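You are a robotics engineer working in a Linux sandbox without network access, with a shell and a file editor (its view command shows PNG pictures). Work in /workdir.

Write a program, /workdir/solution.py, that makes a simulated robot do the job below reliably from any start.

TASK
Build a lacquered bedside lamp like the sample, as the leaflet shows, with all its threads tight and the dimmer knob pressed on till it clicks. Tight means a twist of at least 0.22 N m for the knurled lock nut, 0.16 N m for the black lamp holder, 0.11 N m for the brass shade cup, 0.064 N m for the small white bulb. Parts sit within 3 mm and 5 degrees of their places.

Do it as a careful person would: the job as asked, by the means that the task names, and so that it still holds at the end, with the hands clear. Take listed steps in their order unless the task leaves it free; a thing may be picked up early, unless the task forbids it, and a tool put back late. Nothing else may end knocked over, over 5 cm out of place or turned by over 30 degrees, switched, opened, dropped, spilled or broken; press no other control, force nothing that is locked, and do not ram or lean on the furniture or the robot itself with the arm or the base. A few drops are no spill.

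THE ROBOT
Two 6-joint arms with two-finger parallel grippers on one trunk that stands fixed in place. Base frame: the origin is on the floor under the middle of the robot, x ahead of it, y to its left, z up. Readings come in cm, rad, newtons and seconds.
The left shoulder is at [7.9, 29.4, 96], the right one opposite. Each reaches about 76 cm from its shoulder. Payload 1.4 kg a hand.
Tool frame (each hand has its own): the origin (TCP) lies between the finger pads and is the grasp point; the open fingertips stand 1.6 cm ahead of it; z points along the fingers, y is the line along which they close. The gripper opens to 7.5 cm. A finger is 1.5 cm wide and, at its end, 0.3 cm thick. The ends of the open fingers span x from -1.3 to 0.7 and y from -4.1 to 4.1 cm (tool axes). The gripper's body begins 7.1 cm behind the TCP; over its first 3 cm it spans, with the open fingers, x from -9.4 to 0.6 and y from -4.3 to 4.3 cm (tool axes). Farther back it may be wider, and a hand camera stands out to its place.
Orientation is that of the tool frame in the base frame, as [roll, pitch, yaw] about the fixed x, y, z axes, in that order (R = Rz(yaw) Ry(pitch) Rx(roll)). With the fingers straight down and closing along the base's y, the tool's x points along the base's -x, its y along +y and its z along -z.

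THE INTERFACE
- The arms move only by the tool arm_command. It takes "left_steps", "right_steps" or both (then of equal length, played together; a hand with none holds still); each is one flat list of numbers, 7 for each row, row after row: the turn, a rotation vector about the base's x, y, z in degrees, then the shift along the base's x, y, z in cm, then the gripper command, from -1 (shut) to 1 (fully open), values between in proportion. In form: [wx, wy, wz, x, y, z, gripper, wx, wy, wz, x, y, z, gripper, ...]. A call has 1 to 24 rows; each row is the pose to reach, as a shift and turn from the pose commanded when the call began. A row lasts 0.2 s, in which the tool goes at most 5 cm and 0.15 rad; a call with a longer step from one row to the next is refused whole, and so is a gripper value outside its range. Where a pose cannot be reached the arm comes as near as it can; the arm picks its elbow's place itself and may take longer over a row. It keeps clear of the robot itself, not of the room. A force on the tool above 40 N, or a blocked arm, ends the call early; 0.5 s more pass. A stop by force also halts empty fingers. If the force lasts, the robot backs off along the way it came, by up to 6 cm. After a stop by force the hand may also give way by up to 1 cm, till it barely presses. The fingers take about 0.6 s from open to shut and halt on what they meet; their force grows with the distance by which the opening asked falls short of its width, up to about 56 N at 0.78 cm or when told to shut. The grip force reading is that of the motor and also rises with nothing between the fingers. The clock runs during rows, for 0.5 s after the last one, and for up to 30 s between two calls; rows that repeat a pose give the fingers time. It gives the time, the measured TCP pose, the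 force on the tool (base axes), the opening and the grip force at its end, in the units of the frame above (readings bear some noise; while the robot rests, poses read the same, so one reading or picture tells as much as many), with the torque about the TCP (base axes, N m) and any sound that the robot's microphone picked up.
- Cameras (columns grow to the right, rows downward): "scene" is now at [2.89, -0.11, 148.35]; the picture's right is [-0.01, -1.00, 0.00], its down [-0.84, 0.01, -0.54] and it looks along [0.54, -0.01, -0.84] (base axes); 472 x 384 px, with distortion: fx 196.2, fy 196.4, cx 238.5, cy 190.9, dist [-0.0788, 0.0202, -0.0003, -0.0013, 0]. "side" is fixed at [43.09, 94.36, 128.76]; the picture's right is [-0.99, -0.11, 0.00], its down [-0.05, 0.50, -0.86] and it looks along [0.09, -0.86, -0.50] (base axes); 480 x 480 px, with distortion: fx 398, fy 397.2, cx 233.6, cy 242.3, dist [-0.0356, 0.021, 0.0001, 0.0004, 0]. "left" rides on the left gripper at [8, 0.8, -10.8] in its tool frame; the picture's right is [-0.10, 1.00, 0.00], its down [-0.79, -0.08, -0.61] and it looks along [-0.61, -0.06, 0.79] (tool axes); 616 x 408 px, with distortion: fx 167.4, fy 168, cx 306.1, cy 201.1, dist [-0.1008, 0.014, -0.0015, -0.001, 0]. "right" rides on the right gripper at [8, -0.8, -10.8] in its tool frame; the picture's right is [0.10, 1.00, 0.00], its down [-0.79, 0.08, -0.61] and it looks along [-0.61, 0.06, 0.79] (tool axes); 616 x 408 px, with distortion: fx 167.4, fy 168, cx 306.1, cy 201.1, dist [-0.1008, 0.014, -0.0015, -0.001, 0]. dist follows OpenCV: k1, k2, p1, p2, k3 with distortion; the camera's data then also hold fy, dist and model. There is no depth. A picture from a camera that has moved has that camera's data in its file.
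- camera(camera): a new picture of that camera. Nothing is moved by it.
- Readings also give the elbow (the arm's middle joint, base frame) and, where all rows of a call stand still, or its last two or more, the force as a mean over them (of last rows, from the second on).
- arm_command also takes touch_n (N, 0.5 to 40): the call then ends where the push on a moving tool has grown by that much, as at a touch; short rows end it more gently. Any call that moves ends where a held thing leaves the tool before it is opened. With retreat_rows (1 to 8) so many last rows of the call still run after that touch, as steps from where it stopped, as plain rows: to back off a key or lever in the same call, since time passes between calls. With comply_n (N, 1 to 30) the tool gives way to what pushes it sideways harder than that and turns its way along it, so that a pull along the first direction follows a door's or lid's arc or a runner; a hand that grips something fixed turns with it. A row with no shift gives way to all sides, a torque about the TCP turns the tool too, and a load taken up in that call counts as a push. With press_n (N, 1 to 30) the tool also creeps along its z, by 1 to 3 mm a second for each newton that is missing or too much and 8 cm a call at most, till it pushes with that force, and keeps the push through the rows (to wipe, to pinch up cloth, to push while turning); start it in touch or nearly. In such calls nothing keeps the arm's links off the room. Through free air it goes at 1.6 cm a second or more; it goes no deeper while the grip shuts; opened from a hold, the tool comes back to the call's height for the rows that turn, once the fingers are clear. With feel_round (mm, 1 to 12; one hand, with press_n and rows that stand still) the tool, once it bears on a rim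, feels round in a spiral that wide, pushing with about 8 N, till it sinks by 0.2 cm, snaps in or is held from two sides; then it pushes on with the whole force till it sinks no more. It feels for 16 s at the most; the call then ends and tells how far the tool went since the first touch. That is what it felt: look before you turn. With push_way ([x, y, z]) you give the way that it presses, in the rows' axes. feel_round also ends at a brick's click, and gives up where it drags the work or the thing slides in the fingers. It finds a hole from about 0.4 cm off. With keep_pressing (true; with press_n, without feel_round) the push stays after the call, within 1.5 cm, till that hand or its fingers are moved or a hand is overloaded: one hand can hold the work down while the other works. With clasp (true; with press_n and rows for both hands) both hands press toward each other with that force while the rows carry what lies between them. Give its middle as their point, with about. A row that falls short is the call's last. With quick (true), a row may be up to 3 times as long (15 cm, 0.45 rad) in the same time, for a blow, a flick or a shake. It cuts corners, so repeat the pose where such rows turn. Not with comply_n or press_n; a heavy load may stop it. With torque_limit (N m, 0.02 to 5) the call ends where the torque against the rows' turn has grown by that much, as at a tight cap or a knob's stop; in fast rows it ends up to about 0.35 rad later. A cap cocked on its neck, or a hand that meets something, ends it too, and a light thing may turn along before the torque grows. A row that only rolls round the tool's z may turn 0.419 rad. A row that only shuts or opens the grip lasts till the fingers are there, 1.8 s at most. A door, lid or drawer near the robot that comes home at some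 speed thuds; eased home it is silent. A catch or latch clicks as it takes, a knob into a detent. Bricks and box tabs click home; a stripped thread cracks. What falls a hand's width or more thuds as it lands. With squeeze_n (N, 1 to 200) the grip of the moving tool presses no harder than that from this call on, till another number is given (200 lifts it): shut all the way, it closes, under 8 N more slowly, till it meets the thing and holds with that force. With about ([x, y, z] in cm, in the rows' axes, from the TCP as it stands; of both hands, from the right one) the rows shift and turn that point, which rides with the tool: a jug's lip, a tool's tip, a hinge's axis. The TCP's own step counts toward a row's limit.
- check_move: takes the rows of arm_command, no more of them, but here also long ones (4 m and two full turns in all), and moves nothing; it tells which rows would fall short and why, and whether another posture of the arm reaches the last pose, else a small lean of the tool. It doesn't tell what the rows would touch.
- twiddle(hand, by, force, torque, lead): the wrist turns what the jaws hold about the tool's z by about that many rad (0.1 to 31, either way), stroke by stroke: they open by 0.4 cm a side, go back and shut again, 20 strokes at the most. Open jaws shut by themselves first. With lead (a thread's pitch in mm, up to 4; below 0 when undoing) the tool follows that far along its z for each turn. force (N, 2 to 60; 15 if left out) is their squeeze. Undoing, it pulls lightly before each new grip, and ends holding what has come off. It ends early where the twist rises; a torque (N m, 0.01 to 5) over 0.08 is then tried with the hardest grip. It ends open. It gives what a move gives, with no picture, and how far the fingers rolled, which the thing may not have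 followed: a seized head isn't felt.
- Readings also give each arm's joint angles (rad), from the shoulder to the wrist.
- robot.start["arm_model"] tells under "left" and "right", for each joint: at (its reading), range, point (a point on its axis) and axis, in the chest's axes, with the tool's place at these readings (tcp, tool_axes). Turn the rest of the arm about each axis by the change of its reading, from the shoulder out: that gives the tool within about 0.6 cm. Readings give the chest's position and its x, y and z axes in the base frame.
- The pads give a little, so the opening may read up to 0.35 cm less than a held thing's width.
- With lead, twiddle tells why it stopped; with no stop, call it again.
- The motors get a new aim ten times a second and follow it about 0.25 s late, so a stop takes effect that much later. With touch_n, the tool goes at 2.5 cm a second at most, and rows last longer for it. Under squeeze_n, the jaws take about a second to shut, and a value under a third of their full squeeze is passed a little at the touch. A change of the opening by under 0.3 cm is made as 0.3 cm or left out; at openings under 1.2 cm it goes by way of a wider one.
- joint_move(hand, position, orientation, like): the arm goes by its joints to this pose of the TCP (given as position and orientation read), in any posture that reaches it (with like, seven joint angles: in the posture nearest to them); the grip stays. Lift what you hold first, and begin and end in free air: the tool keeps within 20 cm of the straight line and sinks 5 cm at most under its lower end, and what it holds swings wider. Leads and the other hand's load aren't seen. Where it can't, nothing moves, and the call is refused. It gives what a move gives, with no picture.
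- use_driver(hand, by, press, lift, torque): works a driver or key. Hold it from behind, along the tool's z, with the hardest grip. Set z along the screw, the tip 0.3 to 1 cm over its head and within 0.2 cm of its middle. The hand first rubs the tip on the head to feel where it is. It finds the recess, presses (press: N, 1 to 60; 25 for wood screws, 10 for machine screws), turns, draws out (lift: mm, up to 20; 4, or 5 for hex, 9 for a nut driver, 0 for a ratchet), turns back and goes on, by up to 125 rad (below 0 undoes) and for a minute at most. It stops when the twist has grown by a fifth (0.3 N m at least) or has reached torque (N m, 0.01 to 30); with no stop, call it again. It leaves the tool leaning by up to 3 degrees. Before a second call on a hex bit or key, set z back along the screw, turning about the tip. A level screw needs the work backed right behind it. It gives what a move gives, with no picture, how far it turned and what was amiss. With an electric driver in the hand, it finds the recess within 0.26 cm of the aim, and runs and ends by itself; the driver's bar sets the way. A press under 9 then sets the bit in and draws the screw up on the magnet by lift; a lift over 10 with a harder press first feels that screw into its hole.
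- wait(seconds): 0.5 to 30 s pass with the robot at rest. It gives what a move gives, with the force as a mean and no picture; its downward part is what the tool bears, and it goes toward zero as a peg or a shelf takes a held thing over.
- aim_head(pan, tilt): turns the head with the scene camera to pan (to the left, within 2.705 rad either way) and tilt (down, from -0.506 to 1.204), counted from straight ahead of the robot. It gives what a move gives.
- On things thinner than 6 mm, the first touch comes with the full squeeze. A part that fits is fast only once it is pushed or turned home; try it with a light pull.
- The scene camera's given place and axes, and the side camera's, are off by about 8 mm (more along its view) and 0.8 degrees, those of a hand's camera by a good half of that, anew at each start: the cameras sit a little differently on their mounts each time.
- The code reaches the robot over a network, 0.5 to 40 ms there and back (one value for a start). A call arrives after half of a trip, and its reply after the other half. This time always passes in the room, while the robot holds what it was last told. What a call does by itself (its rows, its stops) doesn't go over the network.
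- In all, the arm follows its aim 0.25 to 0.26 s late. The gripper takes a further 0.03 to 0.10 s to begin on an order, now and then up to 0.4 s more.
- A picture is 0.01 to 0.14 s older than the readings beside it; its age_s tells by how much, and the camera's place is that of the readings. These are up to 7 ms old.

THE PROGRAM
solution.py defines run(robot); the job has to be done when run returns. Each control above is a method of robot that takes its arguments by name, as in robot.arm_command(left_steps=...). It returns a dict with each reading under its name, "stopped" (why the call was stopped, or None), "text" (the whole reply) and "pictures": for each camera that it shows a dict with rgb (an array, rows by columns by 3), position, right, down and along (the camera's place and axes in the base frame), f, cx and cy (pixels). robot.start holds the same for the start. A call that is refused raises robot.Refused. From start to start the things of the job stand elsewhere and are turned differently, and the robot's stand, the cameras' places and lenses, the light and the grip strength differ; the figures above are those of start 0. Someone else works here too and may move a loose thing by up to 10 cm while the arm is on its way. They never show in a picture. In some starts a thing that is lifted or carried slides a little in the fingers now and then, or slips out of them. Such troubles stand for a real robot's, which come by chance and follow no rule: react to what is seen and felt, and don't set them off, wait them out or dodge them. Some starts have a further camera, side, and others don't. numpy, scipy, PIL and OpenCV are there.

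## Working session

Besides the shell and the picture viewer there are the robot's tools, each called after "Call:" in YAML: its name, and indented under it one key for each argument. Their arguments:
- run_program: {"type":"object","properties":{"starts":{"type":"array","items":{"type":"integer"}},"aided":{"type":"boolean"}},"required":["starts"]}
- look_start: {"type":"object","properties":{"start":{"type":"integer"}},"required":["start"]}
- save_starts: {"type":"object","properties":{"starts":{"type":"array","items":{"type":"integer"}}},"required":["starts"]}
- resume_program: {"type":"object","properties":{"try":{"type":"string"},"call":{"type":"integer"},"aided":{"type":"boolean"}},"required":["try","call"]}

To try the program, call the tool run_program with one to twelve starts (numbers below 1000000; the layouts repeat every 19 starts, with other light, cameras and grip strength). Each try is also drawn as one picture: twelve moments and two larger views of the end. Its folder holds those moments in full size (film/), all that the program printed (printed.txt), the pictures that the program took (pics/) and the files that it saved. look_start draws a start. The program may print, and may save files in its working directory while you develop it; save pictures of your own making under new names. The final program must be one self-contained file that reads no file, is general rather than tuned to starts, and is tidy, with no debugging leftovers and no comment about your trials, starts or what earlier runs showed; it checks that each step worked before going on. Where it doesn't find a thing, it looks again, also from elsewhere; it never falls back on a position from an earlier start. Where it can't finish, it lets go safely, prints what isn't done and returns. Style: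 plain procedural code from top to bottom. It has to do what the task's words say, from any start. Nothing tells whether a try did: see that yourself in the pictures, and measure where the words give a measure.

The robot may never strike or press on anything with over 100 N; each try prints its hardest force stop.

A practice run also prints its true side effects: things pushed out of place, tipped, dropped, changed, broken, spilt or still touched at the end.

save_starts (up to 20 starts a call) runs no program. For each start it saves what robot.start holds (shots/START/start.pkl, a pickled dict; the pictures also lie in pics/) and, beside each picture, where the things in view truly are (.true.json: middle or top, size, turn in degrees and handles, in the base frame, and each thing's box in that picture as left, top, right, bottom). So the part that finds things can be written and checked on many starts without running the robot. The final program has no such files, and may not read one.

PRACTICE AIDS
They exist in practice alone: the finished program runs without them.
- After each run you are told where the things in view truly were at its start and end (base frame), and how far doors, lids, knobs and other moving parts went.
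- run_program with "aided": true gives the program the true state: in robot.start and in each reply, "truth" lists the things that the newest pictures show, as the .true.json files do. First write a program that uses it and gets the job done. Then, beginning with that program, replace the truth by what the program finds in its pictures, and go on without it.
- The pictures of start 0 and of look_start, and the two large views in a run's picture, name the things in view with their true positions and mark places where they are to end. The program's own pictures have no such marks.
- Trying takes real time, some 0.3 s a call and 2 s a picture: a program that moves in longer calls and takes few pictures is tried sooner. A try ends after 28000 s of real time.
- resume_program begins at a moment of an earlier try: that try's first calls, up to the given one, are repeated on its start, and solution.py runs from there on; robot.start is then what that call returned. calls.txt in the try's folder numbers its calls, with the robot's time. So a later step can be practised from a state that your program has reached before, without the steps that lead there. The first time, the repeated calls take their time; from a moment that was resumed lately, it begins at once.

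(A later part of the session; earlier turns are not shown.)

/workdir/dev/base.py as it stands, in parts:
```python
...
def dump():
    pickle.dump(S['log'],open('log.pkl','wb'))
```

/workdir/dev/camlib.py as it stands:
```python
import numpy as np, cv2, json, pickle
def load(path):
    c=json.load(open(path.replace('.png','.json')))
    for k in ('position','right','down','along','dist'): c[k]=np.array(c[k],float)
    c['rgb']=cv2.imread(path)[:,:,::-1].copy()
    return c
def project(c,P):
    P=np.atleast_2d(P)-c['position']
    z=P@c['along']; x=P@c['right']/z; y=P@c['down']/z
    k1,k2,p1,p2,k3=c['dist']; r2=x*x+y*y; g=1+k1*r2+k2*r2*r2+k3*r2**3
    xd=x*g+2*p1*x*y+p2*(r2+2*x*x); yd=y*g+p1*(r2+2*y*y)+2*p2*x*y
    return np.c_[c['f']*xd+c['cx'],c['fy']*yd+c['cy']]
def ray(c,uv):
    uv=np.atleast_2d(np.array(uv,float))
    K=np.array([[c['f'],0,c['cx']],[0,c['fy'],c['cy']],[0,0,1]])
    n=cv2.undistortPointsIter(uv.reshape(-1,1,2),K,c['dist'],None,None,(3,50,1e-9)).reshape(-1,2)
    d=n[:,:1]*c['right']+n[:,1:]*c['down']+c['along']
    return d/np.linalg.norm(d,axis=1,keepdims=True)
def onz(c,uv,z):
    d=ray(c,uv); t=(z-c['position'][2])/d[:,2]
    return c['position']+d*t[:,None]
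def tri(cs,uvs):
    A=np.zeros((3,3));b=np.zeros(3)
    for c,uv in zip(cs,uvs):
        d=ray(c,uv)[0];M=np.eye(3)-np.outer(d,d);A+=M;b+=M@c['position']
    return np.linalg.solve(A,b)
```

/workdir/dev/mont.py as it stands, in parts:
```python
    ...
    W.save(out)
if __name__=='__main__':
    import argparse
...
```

View /workdir/v/m.png

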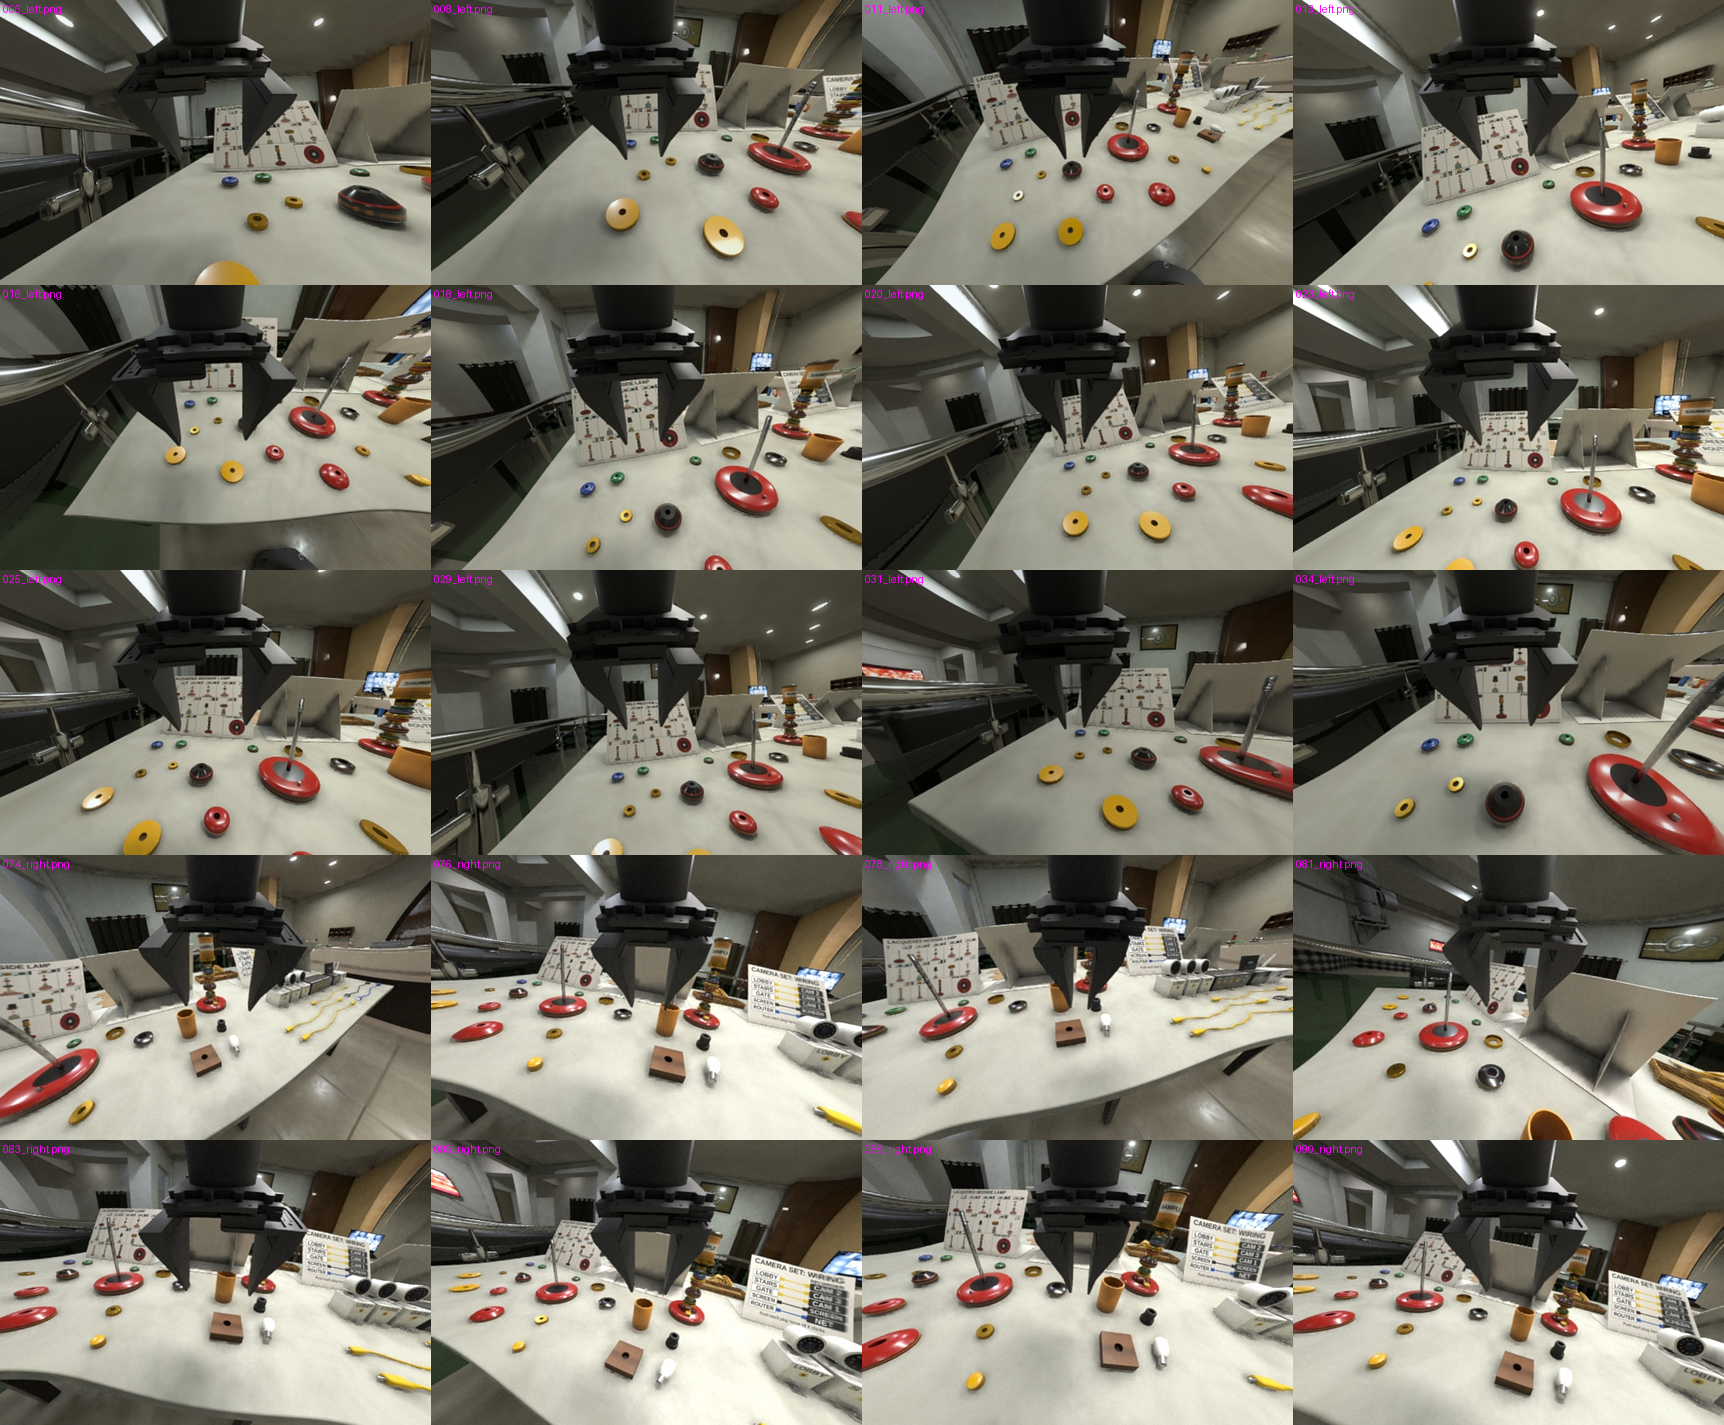

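```bash
cd /workdir; cat >> dev/camlib.py <<'E'
import glob
from scipy.spatial.transform import Rotation as Rot
from scipy.optimize import least_squares
np.set_printoptions(precision=3,suppress=True,linewidth=200)
def truth(s):
    th={}
    for f in glob.glob(f'/workdir/shots/{s}/pics/*.true.json'):
        for t in json.load(open(f))['things']: th[(t['name'],tuple(t['centre']))]=t
    return [t for k,t in sorted(th.items())]
def moved(c,x):
    Q=Rot.from_rotvec(x[3:6]).as_matrix(); d=dict(c)
    d['position']=c['position']+x[:3]
    for k in ('right','down','along'): d[k]=Q@c[k]
    return d
def virt(c,P,half=4.0,n=300):
    d=P-c['position'];D=np.linalg.norm(d);d=d/D
    r=np.cross(d,[0,0,1]);r/=np.linalg.norm(r);u=np.cross(d,r)
    g=np.linspace(-half,half,n);X,Y=np.meshgrid(g,g)
    uv=project(c,(P+X[...,None]*r+Y[...,None]*u).reshape(-1,3)).reshape(n,n,2).astype(np.float32)
    return cv2.remap(c['rgb'],uv[...,0],uv[...,1],cv2.INTER_CUBIC)
def logpics(run):
    L=pickle.load(open(f'/workdir/runs/{run}/log.pkl','rb'));out=[]
    for tag,d in L:
        for n,p in d['pics'].items():
            if tag=='start' or tag.startswith('cam'):
                p=dict(p);p['name']=n;p['r']=last if 't' not in d else d;p['tag']=tag;out.append(p)
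        if 't' in d: last=d
    return out
E
cat > dev/pnp0.py <<'E'
import sys; sys.path.insert(0,'dev')
from camlib import *
T=truth(0); C=np.array([t['centre'] for t in T]); Rr=np.array([t['size'][0]/2 for t in T])
pics=[p for p in logpics('004_start0') if p['name'] in('left','right') and p['tag']!='start']
out=[]
for c in pics:
    im=cv2.GaussianBlur(c['rgb'].astype(np.float32),(0,0),0.7)
    sat=(im.max(2)-im.min(2))/(im.max(2)+10)
    tab=np.median(im[:90,200:400].reshape(-1,3),axis=0)
    m=((sat>0.38)|(im.max(2)<0.35*tab.max())).astype(np.uint8)
    cs,_=cv2.findContours(m,cv2.RETR_EXTERNAL,cv2.CHAIN_APPROX_NONE)
    B=[]
    for k in cs:
        h=cv2.convexHull(k);a=cv2.contourArea(h)
        if 15<a<6000 and cv2.contourArea(k)>0.8*a and k.min()>1 and k[:,0,0].max()<613:
            M=cv2.moments(h);B.append((M['m10']/M['m00'],M['m01']/M['m00'],np.sqrt(a/np.pi)))
    B=np.array(B)
    d=C-c['position'];vis=(d@c['along']/np.linalg.norm(d,axis=1)>0.45)&np.array(['bulb' not in t['name'] for t in T])
    best=None
    for w in np.random.default_rng(0).normal(0,0.05,(1500,3)):
        uv=project(moved(c,np.r_[0,0,0,w]),C[vis]);D=np.linalg.norm(uv[:,None]-B[None,:,:2],axis=2).min(1)
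        s=np.exp(-D**2/2/5**2).sum()
        if best is None or s>best[0]: best=(s,w)
    x=np.r_[0,0,0,best[1]]
    for thr in (9,6,4):
        uv=project(moved(c,x),C[vis]);D=np.linalg.norm(uv[:,None]-B[None,:,:2],axis=2);j=D.argmin(1);ok=D.min(1)<thr
        f=lambda x:np.r_[(project(moved(c,x),C[vis][ok])-B[j[ok],:2]).ravel(),x[:3]*0.5]
        x=least_squares(f,x,loss='soft_l1').x
    h=c['name'];R=Rot.from_euler('xyz',c['r'][h+'_orientation']).as_matrix();p=np.array(c['r'][h+'_position'])
    dp=c['position']+x[:3]+Rot.from_rotvec(x[3:]).apply(p-c['position'])-p
    print(h,ok.sum(),'dcam',x[:3].round(1),'dtcp',dp.round(1),'rot tool',np.degrees(R.T@x[3:]).round(1),'rms %.1f'%np.sqrt(np.mean(f(x)[:-3]**2)),np.round(np.array(c['r'][h+'_joint angles'])[[0,1,3,4,5,6]],1))
    d=moved(c,x);d['x']=x;d['n']=ok.sum();d['read']=c;out.append(d)
pickle.dump(out,open('dev/p004.pkl','wb'))
E
python3 dev/pnp0.py
```

```text
left 3 dcam [ 1.   0.8 -1.4] dtcp [ 1.1  0.6 -0.2] rot tool [ 4.  -4.8 -3.3] rms 0.1 [-0.4  0.5  2.  -0.2  1.4 -0.1]
left 5 dcam [ 0.7  1.5 -1.6] dtcp [ 1.1  0.7 -0.7] rot tool [ 4.2 -4.2  0.8] rms 0.9 [-0.3  0.5  1.8  0.5  1.4 -0.3]
left 9 dcam [ 0.1 -0.6 -0.7] dtcp [ 0.5 -0.8 -0.1] rot tool [ 0.1 -2.9 -0.2] rms 0.6 [ 0.1  0.3  1.7  0.9  1.6 -0.2]
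left 3 dcam [-0.3 -0.4 -0.7] dtcp [-0.1 -0.4  0.2] rot tool [ 0.1 -4.  -0.8] rms 0.1 [ 0.1  0.3  1.8  0.4  1.6 -0.1]
left 8 dcam [ 0.2 -0.4 -0.8] dtcp [ 0.7 -0.4 -0.3] rot tool [ 0.4 -3.  -0.2] rms 0.7 [-0.1  0.3  1.8  0.9  1.6 -0.1]
left 3 dcam [ 0.4 -0.3 -0.2] dtcp [ 0.7 -0.3  0.2] rot tool [ 0.3 -2.3 -0.7] rms 0.1 [ 0.   0.6  1.2  0.9  1.6 -0.1]
left 8 dcam [ 0.6 -0.3  0.1] dtcp [ 0.7 -0.3  0.6] rot tool [-0.6 -2.5  0.3] rms 1.0 [-0.4 -0.   2.2  0.3  1.4 -0.4]
left 4 dcam [-1.2  1.7 -1.1] dtcp [-1.   0.7  0.1] rot tool [ 4.7 -4.7  0.9] rms 0.4 [ 0.3 -0.1  2.2  0.4  1.8  0.3]
left 5 dcam [0.8 0.5 2.8] dtcp [ 0.8 -0.2  2.5] rot tool [3.3 2.  0.3] rms 0.9 [0.2 0.1 2.1 0.4 1.8 0.4]
left 5 dcam [ 0.4  0.9 -0.1] dtcp [0.4 0.6 0.7] rot tool [ 1.9 -3.3 -0.6] rms 0.9 [-0.3 -0.1  2.2  0.2  1.3 -0.3]
left 6 dcam [ 0.3  0.4 -0.2] dtcp [0.6 0.3 0.6] rot tool [ 2.3 -3.2 -1.2] rms 0.8 [-0.2 -0.   2.4  0.2  1.7  0.2]
left 3 dcam [ 1.9 -0.4  0.2] dtcp [ 1.8 -0.2 -0. ] rot tool [ 0.5  0.9 -1.9] rms 0.2 [0.1 0.8 1.1 0.8 1.6 0.2]
left 3 dcam [ 0.6 -0.1 -0.1] dtcp [0.8 0.1 0.2] rot tool [-0.1 -1.7 -1.1] rms 0.4 [-0.3  0.8  0.9  1.1  1.6  0. ]
left 8 dcam [ 0.2 -0.6 -0.5] dtcp [ 0.6 -0.7  0. ] rot tool [ 0.  -2.6 -0.4] rms 0.6 [ 0.1  0.3  2.   0.6  1.5 -0.2]
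left 2 dcam [ 0.4 -0.  -0.7] dtcp [ 0.6 -0.2  0.1] rot tool [ 0.6 -3.3 -0.3] rms 0.1 [-0.1  1.   0.6  0.9  1.6 -0.1]
left 3 dcam [2.6 0.9 1.1] dtcp [ 1.7  0.3 -0.1] rot tool [ 4.4  6.6 -2.5] rms 0.1 [-0.1  0.9  1.3  0.6  1.5 -0.1]
left 3 dcam [ 1.1  1.2 -0.1] dtcp [ 1.2  0.9 -0.3] rot tool [ 5.1  1.3 -4.7] rms 0.1 [-0.2  0.5  1.9  0.1  1.6  0.2]
left 1 dcam [ 0.  0. -0.] dtcp [ 0.1  0.3 -0.4] rot tool [ 1.1  2.  -3.8] rms 0.0 [-0.1  0.8  1.2  0.3  1.3 -0.4]
left 8 dcam [ 0.5 -0.5  0.1] dtcp [ 0.6 -0.6  0.7] rot tool [-0.2 -2.6 -0. ] rms 0.8 [-0.   0.1  2.5 -0.1  1.5 -0.3]
left 5 dcam [-0.2 -0.8 -0.9] dtcp [ 0.3 -0.8 -0.2] rot tool [-0.9 -3.6 -0.1] rms 1.1 [-0.2  0.8  1.   1.1  1.5 -0.3]
left 4 dcam [1.5 0.4 0.5] dtcp [1.5 0.4 0.6] rot tool [ 0.4  0.  -0.2] rms 0.3 [-0.4  0.4  1.6  0.9  1.6  0.2]
left 2 dcam [ 0.4  0.2 -0.3] dtcp [0.6 0.2 0.1] rot tool [ 4.8 -1.1 -5.1] rms 0.0 [-0.1  0.5  1.9  0.3  1.7  0.5]
left 3 dcam [-0.3  0.4 -0.2] dtcp [-0.2  0.5 -0.3] rot tool [ 0.4  0.2 -1.1] rms 0.1 [-0.1  0.6  1.7  0.1  1.2 -0.3]
left 3 dcam [ 0.5  0.7 -0.4] dtcp [0.9 0.1 0.2] rot tool [ 4.  -2.4 -0.8] rms 0.0 [-0.2  0.6  1.8  0.3  1.5 -0.1]
left 9 dcam [ 0.9 -0.8  0. ] dtcp [ 1.1 -0.7  0.3] rot tool [ 0.3 -1.3 -0.4] rms 1.0 [0.1 0.2 2.  0.7 1.6 0.2]
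left 5 dcam [ 1.   1.9 -0.1] dtcp [1.3 1.4 0.1] rot tool [ 3.9 -0.9 -1.3] rms 0.4 [-0.4 -0.   2.3  0.2  1.6 -0. ]
right 4 dcam [ 0.3  0.3 -0.7] dtcp [ 0.1 -0.1 -0.8] rot tool [1.3 0.1 1.9] rms 0.5 [ 0.  -0.1  2.1  0.7  1.7  0.5]
right 6 dcam [ 0.2  0.3 -0.4] dtcp [ 0.2 -0.3 -0.6] rot tool [1.4 1.2 2.1] rms 1.2 [ 0.3 -0.   2.3  0.2  1.7  0. ]
right 4 dcam [ 0.2 -0.6 -0.7] dtcp [-0.1 -0.8 -1.1] rot tool [-0.   1.7  2. ] rms 1.3 [-0.  -0.   2.3  0.4  1.6  0.2]
right 6 dcam [-0.4  0.4 -0.5] dtcp [-0. -0. -1.] rot tool [0.5 2.5 2.8] rms 0.7 [ 0.2  0.4  1.6  0.4  1.3 -0.6]
right 5 dcam [-0.2  0.6 -0.8] dtcp [-0.2  0.  -0.8] rot tool [1.4 0.2 1.8] rms 1.0 [0.2 0.  2.3 0.3 1.7 0.1]
right 8 dcam [-0.3  1.  -0.2] dtcp [-0.3  0.4 -0.6] rot tool [1.3 2.  2.4] rms 0.8 [-0.  -0.   2.   0.6  1.5 -0.3]
right 4 dcam [-0.3  0.5 -0.4] dtcp [-0.3 -0.2 -0.5] rot tool [1.9 0.3 2.1] rms 0.3 [0.3 0.4 1.7 0.7 1.7 0.2]
right 4 dcam [-0.2  0.6 -0.6] dtcp [-0.2  0.1 -0.8] rot tool [1.3 1.1 1.9] rms 0.4 [ 0.2 -0.1  2.4  0.2  1.7 -0.1]
right 3 dcam [ 0.9 -0.5  4.3] dtcp [ 0.  -0.1  1.5] rot tool [-1.7 12.3 -3.6] rms 0.6 [-0.1  0.3  2.1 -0.1  1.4 -0.3]
right 7 dcam [ 0.1  0.5 -0.4] dtcp [ 0.2 -0.1 -0.7] rot tool [1.3 1.8 2.2] rms 1.0 [ 0.2 -0.2  2.5  0.1  1.7 -0.1]
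right 5 dcam [-0.2  0.9 -0.2] dtcp [-0.1  0.3 -0.6] rot tool [1.7 1.4 2.1] rms 0.6 [ 0.1  0.3  2.1  0.1  1.4 -0. ]
right 3 dcam [ 0.2  0.7 -0.3] dtcp [-0.   0.  -0.2] rot tool [ 2.1 -0.3  2.1] rms 0.1 [0.2 0.9 1.  1.3 1.6 0.6]
right 3 dcam [ 0.  -0.2 -0.4] dtcp [ 0.  -0.6 -0.6] rot tool [0.9 1.2 1.8] rms 0.3 [0.4 0.4 1.8 0.4 1.8 0.2]
right 6 dcam [0.2 0.6 0. ] dtcp [ 0.1 -0.  -0.3] rot tool [1.8 1.4 1.7] rms 1.0 [0.2 0.2 1.9 0.6 1.6 0.1]
right 3 dcam [-1.3  1.  -2.6] dtcp [-1.2  0.7 -1.7] rot tool [ 2.5 -3.9 -0.9] rms 0.4 [ 0.   0.1  2.1  0.   1.5 -0.1]
right 6 dcam [-0.2  0.7  1.3] dtcp [-0.3  0.   0.8] rot tool [0.9 3.1 2.4] rms 0.3 [-0.   0.2  1.9  0.9  1.5 -0.6]
right 3 dcam [0.5 0.5 0.4] dtcp [0.2 0.  0.2] rot tool [1.8 1.2 1. ] rms 0.1 [-0.1  0.5  1.3  1.3  1.6  0.1]
right 8 dcam [0.4 0.7 0.2] dtcp [ 0.2  0.  -0. ] rot tool [2.3 1.1 1.9] rms 0.8 [0.2 0.3 1.5 1.1 1.6 0.3]
right 3 dcam [-2.7  1.8 -3.4] dtcp [-2.5  1.3 -1.5] rot tool [ 1.1 -8.4  0.4] rms 0.9 [0.  0.2 1.8 0.5 1.8 0.3]
right 5 dcam [-0.2  0.7 -0.4] dtcp [-0.3  0.  -0.6] rot tool [1.8 0.8 2.3] rms 1.0 [0.  0.1 2.  0.6 1.6 0. ]
right 8 dcam [-0.1  0.5 -0.3] dtcp [ 0.1 -0.2 -0.7] rot tool [1.6 2.  2.4] rms 0.6 [ 0.3 -0.   2.4  0.   1.6 -0.1]
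right 6 dcam [0.5 0.9 0.9] dtcp [0.3 0.2 0. ] rot tool [0.9 4.2 2.2] rms 1.0 [ 0.2 -0.   2.2  0.4  1.6 -0.2]
right 3 dcam [ 2.2 -0.5  0.9] dtcp [ 1.8 -1.1 -0.9] rot tool [-2.8  8.6  8.2] rms 0.3 [-0.1  0.3  1.7  0.5  1.3 -0.3]
right 6 dcam [-0.1  0.5 -0.7] dtcp [-0.1 -0.1 -0.9] rot tool [1.5 0.5 2.2] rms 0.6 [ 0.2 -0.   2.2  0.5  1.6  0.2]
right 4 dcam [ 0.2  0.6 -0.3] dtcp [-0.   0.1 -0.3] rot tool [ 1.7 -0.   1.3] rms 1.0 [0.1 0.1 2.  0.7 1.7 0.5]
right 5 dcam [-0.4  0.9 -1.1] dtcp [-0.1  0.2 -1.3] rot tool [1.7 0.5 2.9] rms 1.0 [0.2 0.3 2.  0.1 1.3 0. ]
```

```bash
cd /workdir; cat > dev/closeups.py <<'E'
import sys; sys.path.insert(0,'dev')
from camlib import *
T=truth(0); P=pickle.load(open('dev/p004.pkl','rb'))
T+= [dict(name='knob',centre=[35.8,-7.7,74.6])]
rows=[];seen=set()
for t in T:
    if t['name'] in seen: continue
    seen.add(t['name'])
    C=np.array(t['centre']);cand=[]
    for c in P:
        d=C-c['position'];D=np.linalg.norm(d);cs=d@c['along']/D
        if cs<0.4: continue
        uv=project(c,C)[0]
        if not(25<uv[0]<590 and 20<uv[1]<390) or (uv[1]>170 and 180<uv[0]<440): continue
        cand.append((D*cs,np.degrees(np.arcsin(-d[2]/D)),c))
    cand.sort(key=lambda a:a[0]);cand=cand[:8]
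    pick=[cand[0],min(cand[1:],key=lambda a:a[1]),max(cand[1:],key=lambda a:a[1])]
    ims=[]
    for D,el,c in pick:
        v=virt(c,C,4.2,190).copy();cv2.putText(v,'%s %d'%(t['name'][:12],el),(2,12),0,0.45,(255,0,255));ims.append(v)
    rows.append(np.hstack(ims))
W=np.vstack([np.hstack(rows[i:i+3]) for i in range(0,15,3)])
cv2.imwrite('v/m.png',W[:,:,::-1])
E
python3 dev/closeups.py
```

```text
(no output)
```

View /workdir/v/m.png

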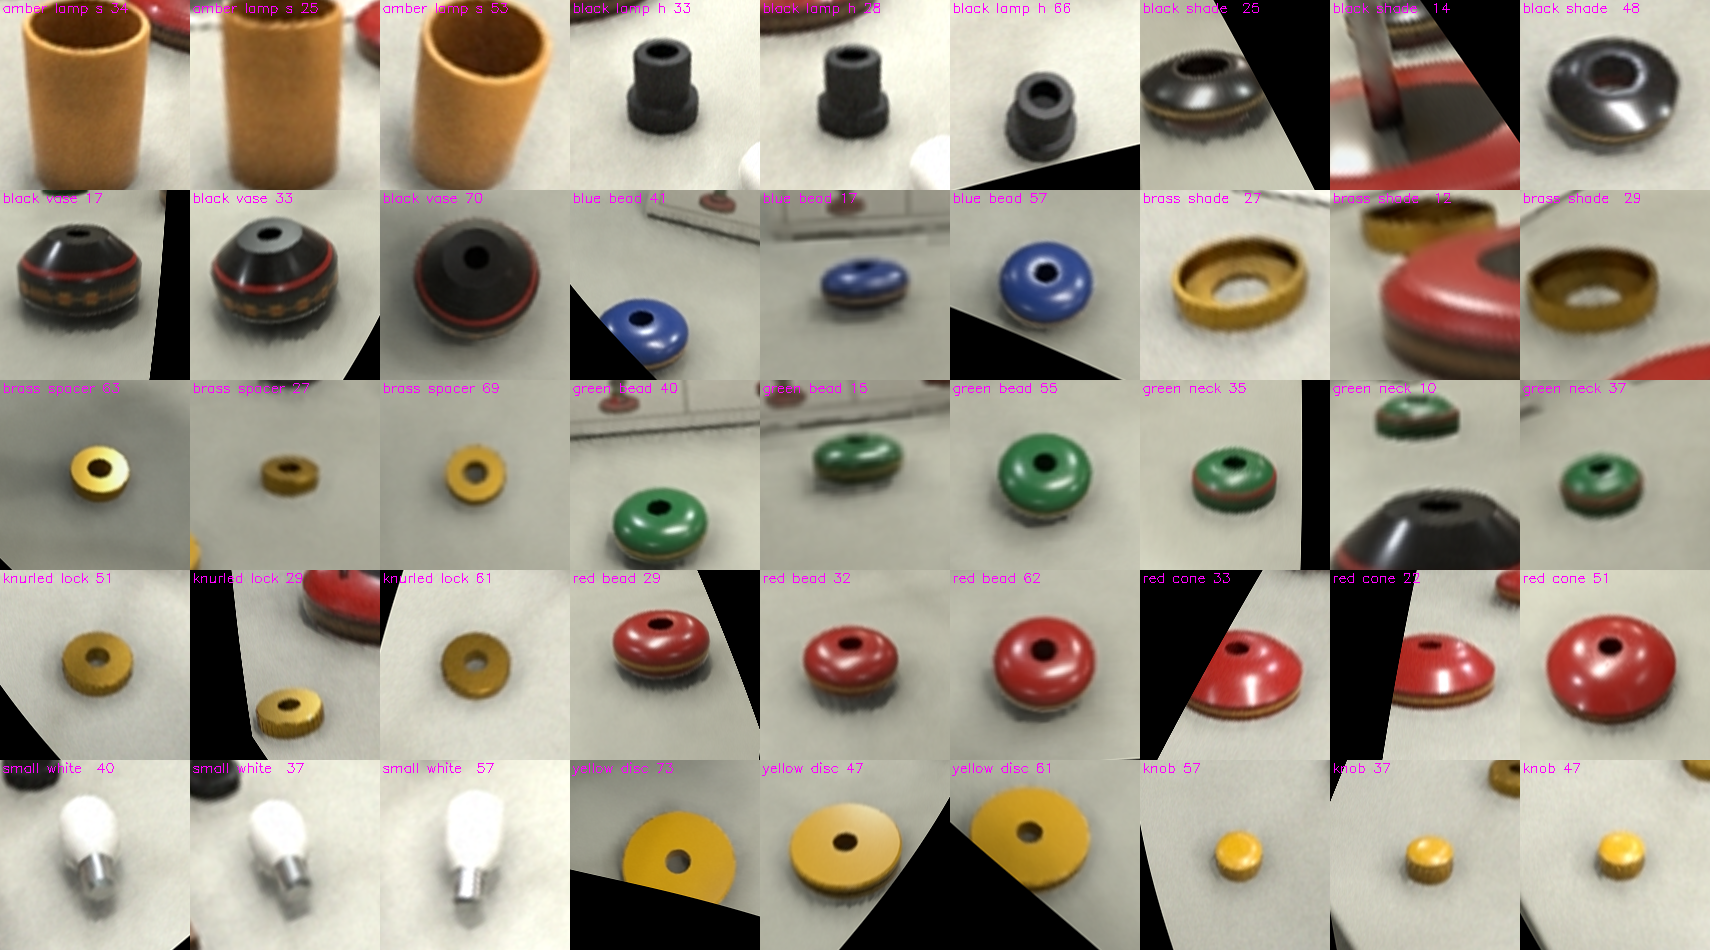

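```bash
cd /workdir; cat > dev/ba.py <<'E'
import sys; sys.path.insert(0,'dev')
from camlib import *
from scipy.sparse import lil_matrix
PROF={ # r,z
'amber lamp shade':[(2.55,0),(2.55,7.8)],
'black lamp holder':[(1.58,0),(1.58,1.2),(1.25,3.4)],
'black shade crown':[(2.2,0),(2.85,.65),(2.85,1.0),(2.3,1.65),(1.5,2.1)],
'black vase':[(1.5,0),(2.75,1.0),(2.75,1.9),(1.45,3.2)],
'bead':[(1.2,0),(1.8,.3),(2.08,.75),(2.08,1.05),(1.8,1.5),(1.2,1.8)],
'brass shade cup':[(2.93,0),(2.93,1.4)],
'brass spacer':[(1.28,0),(1.28,.8)],
'green neck':[(1.87,0),(1.87,.7),(1.6,1.1),(1.1,1.4)],
'knurled lock nut':[(1.5,0),(1.5,.9)],
'red cone':[(2.85,0),(2.85,.5),(2.3,1.2),(1.4,1.8)],
'yellow disc':[(2.43,0),(2.43,.9)],
'knob':[(1.03,0),(1.03,1.2)],
'base':[(6.5,0),(6.5,1.3),(5.8,2.1),(4.5,2.6)],
}
PROF={k:np.array(v,float) for k,v in PROF.items()}
A=np.linspace(0,2*np.pi,96,endpoint=False);CIR=np.c_[np.cos(A),np.sin(A),0*A]
def sil(c,prof,P,n=32):
    X=(prof[:,None,:1]*CIR[None]+prof[:,None,1:]*[0,0,1]).reshape(-1,3)
    d=X+P-c['position']
    if (d@c['along']/np.linalg.norm(d,axis=1)).min()<0.35: return None
    uv=project(c,X+P)
    h=cv2.convexHull(uv.astype(np.float32),returnPoints=False)[:,0]
    q=uv[h];s=np.r_[0,np.cumsum(np.linalg.norm(np.roll(q,-1,0)-q,axis=1))]
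    t=np.linspace(0,s[-1],n,endpoint=False);k=np.searchsorted(s,t,'right')-1;w=(t-s[k])/(s[k+1]-s[k])
    i0,i1=h[k],h[(k+1)%len(h)];e=uv[i1]-uv[i0];N=np.c_[e[:,1],-e[:,0]]/np.linalg.norm(e,axis=1)[:,None]
    p=uv[i0]+e*w[:,None];N*=np.sign(((p-q.mean(0))*N).sum(1))[:,None]
    return i0,i1,w,p,N
def edges(img,p,N,reach):
    s=np.arange(-reach-1.5,reach+1.51,0.25);G=(p[:,None]+N[:,None]*s[None,:,None]).astype(np.float32)
    V=cv2.remap(img,G[...,0],G[...,1],cv2.INTER_CUBIC,borderValue=0)
    g=np.linalg.norm(V[:,6:]-V[:,:-6],axis=2);s=s[3:-3]
    out=V[:,6:];sat=(out.max(2)-out.min(2))/(out.max(2)+10)
    sc=g*np.exp(-s**2/2/reach**2)*np.clip(1.6-2.5*sat,0.15,1)
    k=sc[:,3:-3].argmax(1)+3;i=np.arange(len(p))
    for _ in range(2): k=np.clip(k+np.sign(g[i,k+1]-g[i,k-1]).astype(int)*(np.maximum(g[i,k+1],g[i,k-1])>g[i,k]),2,len(s)-3)
    a,b,cc=g[i,k-2],g[i,k],g[i,k+2];o=np.clip(0.5*(a-cc)/np.minimum(a-2*b+cc,-1e-6),-1,1)*0.5
    return s[k]+o,b
def usable(c,p):
    return (p[:,0]>4)&(p[:,0]<611)&(p[:,1]>4)&(p[:,1]<403)&~((p[:,1]>175)&(np.abs(p[:,0]-306)<25+np.clip(p[:,1]-130,0,125)))
if __name__=='__main__':
    T=[dict(name='bead' if 'bead' in t['name'] else t['name'],P=np.r_[t['centre'][:2],74.],sd=0.035) for t in truth(0) if 'bulb' not in t['name']]
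    T+=[dict(name='knob',P=np.array([35.7,-7.9,74]),sd=2),dict(name='base',P=np.array([54.9,4.6,74]),sd=2),dict(name='base',P=np.array([69.,-41,74]),sd=2)]
    for t in T: t['P0']=t['P'].copy()
    PP=pickle.load(open('dev/p004.pkl','rb'));cams=[]
    for d in PP:
        c=d['read'];h=c['name'];R=Rot.from_euler('xyz',c['r'][h+'_orientation']).as_matrix();p=np.array(c['r'][h+'_position'])
        w=R@np.radians([0.1,-2.8,-0.2] if h=='left' else [1.5,1.2,2.1]);dp=np.array([.6,-.55,.1] if h=='left' else [-.1,0,-.65])
        c['x']=np.r_[p+dp+Rot.from_rotvec(w).apply(c['position']-p)-c['position'],w];c['x0']=c['x'].copy();c['img']=c['rgb'].astype(np.float32);cams.append(c)
    names=list(PROF);off=np.cumsum([0]+[PROF[n].size for n in names]);prof0=np.concatenate([PROF[n].ravel() for n in names])
    psd=np.concatenate([np.c_[np.full(len(PROF[n]),.15),[1e-3]+[.08]*(len(PROF[n])-2)+[.3 if n in('knob','base') else .03]].ravel() for n in names])
    def gather(c,reach):
        m=moved(c,c['x']);O=[];S_=[sil(m,PROF[t['name']],t['P'],80 if t['name']=='base' else 28) for t in T]
        for k,t in enumerate(T):
            if S_[k] is None: continue
            i0,i1,w,p,N=S_[k];ok=usable(c,p)
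            if np.ptp(p,axis=0).max()<11: continue
            for k2,s2 in enumerate(S_):
                if k2!=k and s2 is not None: ok&=((p[:,None]-s2[3][None])*s2[4][None]).sum(2).max(1)>2.5
            if 'holder' in t['name']: ok&=(i0//96==2)==(i1//96==2)
            o,g=edges(c['img'],p,N,reach);ok&=g>22
            if ok.sum()<12: continue
            j=off[names.index(t['name'])]
            O.append(np.c_[np.full(len(p),k),j+2*(i0//96),j+2*(i1//96),i0%96,i1%96,w,N,(p*N).sum(1)+o][ok])
        return np.vstack(O) if O else np.zeros((0,9))
    def res(c,x,O,pr,XY):
        k,a,b,i,j=O[:,:5].T.astype(int);w=O[:,5:6];m=moved(c,x);B=np.c_[XY[k],np.full(len(k),74.)]
        u0=project(m,B+CIR[i]*pr[a,None]+pr[a+1,None]*[0,0,1]);u1=project(m,B+CIR[j]*pr[b,None]+pr[b+1,None]*[0,0,1])
        return ((u0*(1-w)+u1*w)*O[:,6:8]).sum(1)-O[:,8]
    pr=prof0.copy();XY=np.array([t['P'][:2] for t in T]);XY0=XY.copy();xsd=np.repeat([t['sd'] for t in T],2)
    for it,reach in enumerate((7,6,5,4,3,2,2,1.5,1.5)):
        nc=len(cams);n=6*nc+len(pr)+XY.size;H=np.zeros((n,n));gr=np.zeros(n);allr=[]
        for i,c in enumerate(cams):
            O=gather(c,reach);c['O']=O;sd=np.r_[[1.]*3,[.04]*3]
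            if len(O):
                c['x']=least_squares(lambda x:np.r_[res(c,x,O,pr,XY)*0.5,(x-c['x0'])/sd*.3],c['x'],loss='cauchy',f_scale=reach*.08).x
                v=np.r_[c['x'],pr,XY.ravel()];f=lambda v:res(c,v[:6],O,v[6:6+len(pr)],v[6+len(pr):].reshape(-1,2))
                r=f(v);J=np.array([(f(v+1e-5*e)-r)/1e-5 for e in np.eye(len(v))]).T;W=1/(1+(r/(reach*.2))**2)/0.5**2
                ix=np.r_[6*i:6*i+6,6*nc:n];H[np.ix_(ix,ix)]+=J.T@(J*W[:,None]);gr[ix]+=J.T@(W*r);allr.append(r);c['res']=r
                c['cov']=np.linalg.inv(J[:,:6].T@(J[:,:6]*W[:,None])+np.diag(1/sd**2))
            ix=np.arange(6*i,6*i+6);H[ix,ix]+=1/sd**2;gr[ix]+=(c['x']-c['x0'])/sd**2
        ix=np.arange(6*nc,n);s=np.r_[psd,xsd];H[ix,ix]+=1/s**2;gr[ix]+=np.r_[pr-prof0,(XY-XY0).ravel()]/s**2
        dv=-np.linalg.solve(H,gr)
        if it>=1:
            for i,c in enumerate(cams): c['x']=c['x']+dv[6*i:6*i+6]
            pr+=dv[6*nc:6*nc+len(pr)];XY+=dv[6*nc+len(pr):].reshape(-1,2)
        for i,nm in enumerate(names): PROF[nm]=pr[off[i]:off[i+1]].reshape(-1,2).copy()
        for t,xy in zip(T,XY): t['P'][:2]=xy
        print(it,len(np.concatenate(allr)),np.median(np.abs(np.concatenate(allr))))
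    for n in names: print(n,PROF[n].round(2).tolist())
    print([(t['name'][:9],(t['P']-t['P0'])[:2].round(2).tolist()) for t in T])
    for c in cams:
        h=c['name'];R=Rot.from_euler('xyz',c['r'][h+'_orientation']).as_matrix();p=np.array(c['r'][h+'_position']);x=c['x']
        dp=c['position']+x[:3]+Rot.from_rotvec(x[3:]).apply(p-c['position'])-p
        print(h[0],len(set(c['O'][:,0])),'dtcp',dp.round(2),'rot tool',np.degrees(R.T@x[3:]).round(1),'sd %.2f'%np.degrees(np.sqrt(np.trace(c['cov'][3:,3:]))),'%.2f'%np.median(np.abs(c['res'])))
        del c['img']
    pickle.dump((cams,T,PROF),open('dev/ba004.pkl','wb'))
E
time python3 dev/ba.py
```

```text
0 16803 0.5017239578809551
1 16904 0.40968334095413184
2 16885 0.15979597491934783
3 16837 0.14298244895320522
4 16791 0.13800529435602016
5 16718 0.13322147167789922
6 16729 0.13120378526394916
7 16699 0.1292103397075266
8 16685 0.12834788971417765
amber lamp shade [[2.51, -0.0], [2.56, 7.66]]
black lamp holder [[1.55, 0.0], [1.6, 1.15], [1.14, 3.3]]
black shade crown [[2.2, 0.0], [2.77, -0.01], [2.85, 1.42], [2.35, 1.71], [1.42, 2.08]]
black vase [[1.64, 0.0], [2.76, 0.67], [2.76, 1.77], [1.36, 3.16]]
bead [[1.29, -0.0], [1.82, 0.21], [2.06, 0.82], [2.04, 1.17], [1.81, 1.45], [1.01, 1.77]]
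brass shade cup [[2.84, 0.0], [2.82, 1.32]]
brass spacer [[1.29, 0.0], [1.28, 0.7]]
green neck [[1.85, -0.0], [1.86, 0.72], [1.57, 1.07], [0.99, 1.37]]
knurled lock nut [[1.5, 0.0], [1.5, 0.78]]
red cone [[2.93, -0.0], [2.88, 0.7], [2.33, 1.24], [1.39, 1.79]]
yellow disc [[2.39, 0.0], [2.41, 0.79]]
knob [[1.03, -0.0], [0.98, 1.05]]
base [[6.68, 0.0], [6.76, 1.67], [6.09, 2.28], [4.5, 2.51]]
[('amber lam', [0.02, 0.02]), ('black lam', [0.04, -0.02]), ('black sha', [-0.01, 0.02]), ('black vas', [-0.02, 0.01]), ('bead', [0.01, -0.01]), ('brass sha', [0.03, -0.07]), ('brass spa', [-0.01, -0.02]), ('brass spa', [0.05, 0.04]), ('bead', [-0.02, -0.05]), ('green nec', [-0.01, -0.03]), ('knurled l', [-0.03, 0.04]), ('bead', [0.02, -0.02]), ('red cone', [0.03, 0.02]), ('yellow di', [-0.08, 0.03]), ('yellow di', [0.0, 0.05]), ('knob', [0.16, 0.18]), ('base', [0.1, 0.39]), ('base', [0.56, -0.07])]
l 6 dtcp [0.26 0.03 0.92] rot tool [-0.  -3.1  0.1] sd 0.11 0.14
l 11 dtcp [ 0.35 -0.15  0.16] rot tool [-0.3 -3.3 -0.1] sd 0.08 0.13
l 13 dtcp [ 0.23 -0.76 -0.24] rot tool [-0.3 -3.3 -0.2] sd 0.09 0.14
l 11 dtcp [ 0.16 -0.66  0.55] rot tool [-0.1 -3.2 -0.3] sd 0.07 0.12
l 11 dtcp [ 0.51 -0.35 -0.39] rot tool [ 0.3 -3.4 -0.1] sd 0.08 0.15
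l 12 dtcp [ 0.3  -0.46  0.19] rot tool [-0.1 -3.1 -0.4] sd 0.07 0.13
l 15 dtcp [ 0.24 -0.29  0.58] rot tool [-0.7 -3.2  0.3] sd 0.06 0.11
l 12 dtcp [ 0.25 -0.65  0.67] rot tool [ 1.2 -2.9 -0.8] sd 0.08 0.13
l 14 dtcp [ 0.32 -0.79  0.54] rot tool [ 1.4 -2.8 -0.4] sd 0.05 0.13
l 14 dtcp [ 0.09 -0.41  0.87] rot tool [-0.4 -3.2  0.6] sd 0.06 0.12
l 11 dtcp [ 0.46 -0.1   0.63] rot tool [ 1.  -3.1 -0.5] sd 0.08 0.15
l 9 dtcp [ 0.47 -0.43  0.1 ] rot tool [ 0.6 -3.  -0.5] sd 0.08 0.13
l 8 dtcp [0.47 0.07 0.05] rot tool [ 0.5 -3.  -0.5] sd 0.15 0.16
l 10 dtcp [ 0.3  -0.67 -0.14] rot tool [-0.4 -3.2 -0.3] sd 0.08 0.14
l 3 dtcp [ 0.81 -0.28  0.18] rot tool [ 0.3 -2.3 -0.3] sd 0.75 0.16
l 5 dtcp [ 0.43 -0.24  0.14] rot tool [-0.  -3.2 -0. ] sd 0.20 0.14
l 7 dtcp [ 0.49 -0.22  0.66] rot tool [ 1.3 -2.9 -0. ] sd 0.10 0.14
l 7 dtcp [ 0.07 -0.44  0.64] rot tool [-1.  -2.8  0.3] sd 0.14 0.17
l 16 dtcp [ 0.18 -0.56  0.65] rot tool [-0.7 -3.1  0. ] sd 0.04 0.13
l 12 dtcp [ 0.31 -0.59 -0.08] rot tool [-0.3 -3.3  0.1] sd 0.08 0.13
l 7 dtcp [0.67 0.26 0.03] rot tool [ 1.5 -2.7 -0.1] sd 0.17 0.15
l 6 dtcp [0.63 0.01 0.24] rot tool [ 2.1 -2.7 -0.7] sd 0.15 0.18
l 11 dtcp [ 0.09 -0.7   0.76] rot tool [-0.3 -2.9  0.9] sd 0.06 0.18
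l 8 dtcp [ 0.53 -0.37  0.13] rot tool [ 0.4 -3.3  0.1] sd 0.09 0.20
l 13 dtcp [ 0.49 -0.49  0.02] rot tool [ 1.  -3.  -0.5] sd 0.07 0.12
l 8 dtcp [0.43 0.04 0.57] rot tool [ 0.6 -3.2 -0.4] sd 0.10 0.11
r 7 dtcp [-0.23  0.27 -0.81] rot tool [ 1.6 -0.2  2.3] sd 0.13 0.12
r 13 dtcp [-0.21 -0.17 -0.83] rot tool [1.5 0.9 2.3] sd 0.06 0.10
r 7 dtcp [-0.31  0.31 -0.8 ] rot tool [1.7 0.5 2.1] sd 0.11 0.11
r 10 dtcp [-0.23 -0.28 -1.07] rot tool [0.5 2.2 2.9] sd 0.10 0.13
r 10 dtcp [-0.29  0.11 -0.83] rot tool [1.3 0.9 1.9] sd 0.07 0.10
r 16 dtcp [-0.46  0.16 -0.9 ] rot tool [1.  1.5 2.3] sd 0.06 0.14
r 11 dtcp [-0.33 -0.09 -0.64] rot tool [1.8 0.5 2.2] sd 0.07 0.11
r 15 dtcp [-0.24  0.06 -1.  ] rot tool [1.1 1.1 2. ] sd 0.05 0.12
r 11 dtcp [-0.19  0.32 -1.09] rot tool [0.8 1.6 2.7] sd 0.06 0.14
r 16 dtcp [-0.19 -0.16 -1.02] rot tool [1.2 1.3 2.3] sd 0.05 0.13
r 16 dtcp [-0.25  0.23 -0.91] rot tool [1.3 1.3 2.4] sd 0.05 0.13
r 4 dtcp [-0.29  0.24 -0.47] rot tool [ 2.  -0.7  2.5] sd 0.20 0.13
r 11 dtcp [-0.22 -0.16 -0.93] rot tool [1.8 0.6 2. ] sd 0.07 0.12
r 17 dtcp [-0.4   0.14 -0.78] rot tool [1.7 0.8 2.1] sd 0.06 0.13
r 11 dtcp [-0.2   0.31 -1.04] rot tool [1.2 1.3 2.5] sd 0.05 0.11
r 1 dtcp [-0.28 -0.15 -0.85] rot tool [1.  1.6 2.7] sd 1.83 0.04
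r 9 dtcp [-0.47  0.45 -0.27] rot tool [1.6 0.5 2.1] sd 0.10 0.11
r 12 dtcp [-0.45  0.14 -0.61] rot tool [1.9 0.3 2.2] sd 0.08 0.12
r 6 dtcp [-0.18  0.44 -0.98] rot tool [1.3 0.5 2. ] sd 0.13 0.14
r 14 dtcp [-0.38  0.09 -0.78] rot tool [1.6 0.9 2.4] sd 0.07 0.12
r 15 dtcp [-0.11 -0.29 -1.03] rot tool [1.5 1.4 2.4] sd 0.06 0.13
r 11 dtcp [-0.41 -0.04 -0.83] rot tool [1.1 1.3 2.2] sd 0.09 0.13
r 12 dtcp [-0.33  0.34 -0.98] rot tool [0.9 1.6 2.7] sd 0.06 0.12
r 14 dtcp [-0.3   0.02 -0.87] rot tool [1.6 0.7 2.3] sd 0.06 0.13
r 6 dtcp [-0.27  0.39 -0.73] rot tool [ 1.6 -0.3  2. ] sd 0.14 0.11
r 14 dtcp [-0.19 -0.06 -1.03] rot tool [1.7 1.2 2.8] sd 0.05 0.14
real	0m19.399s
user	0m36.641s
sys	0m0.236s
```

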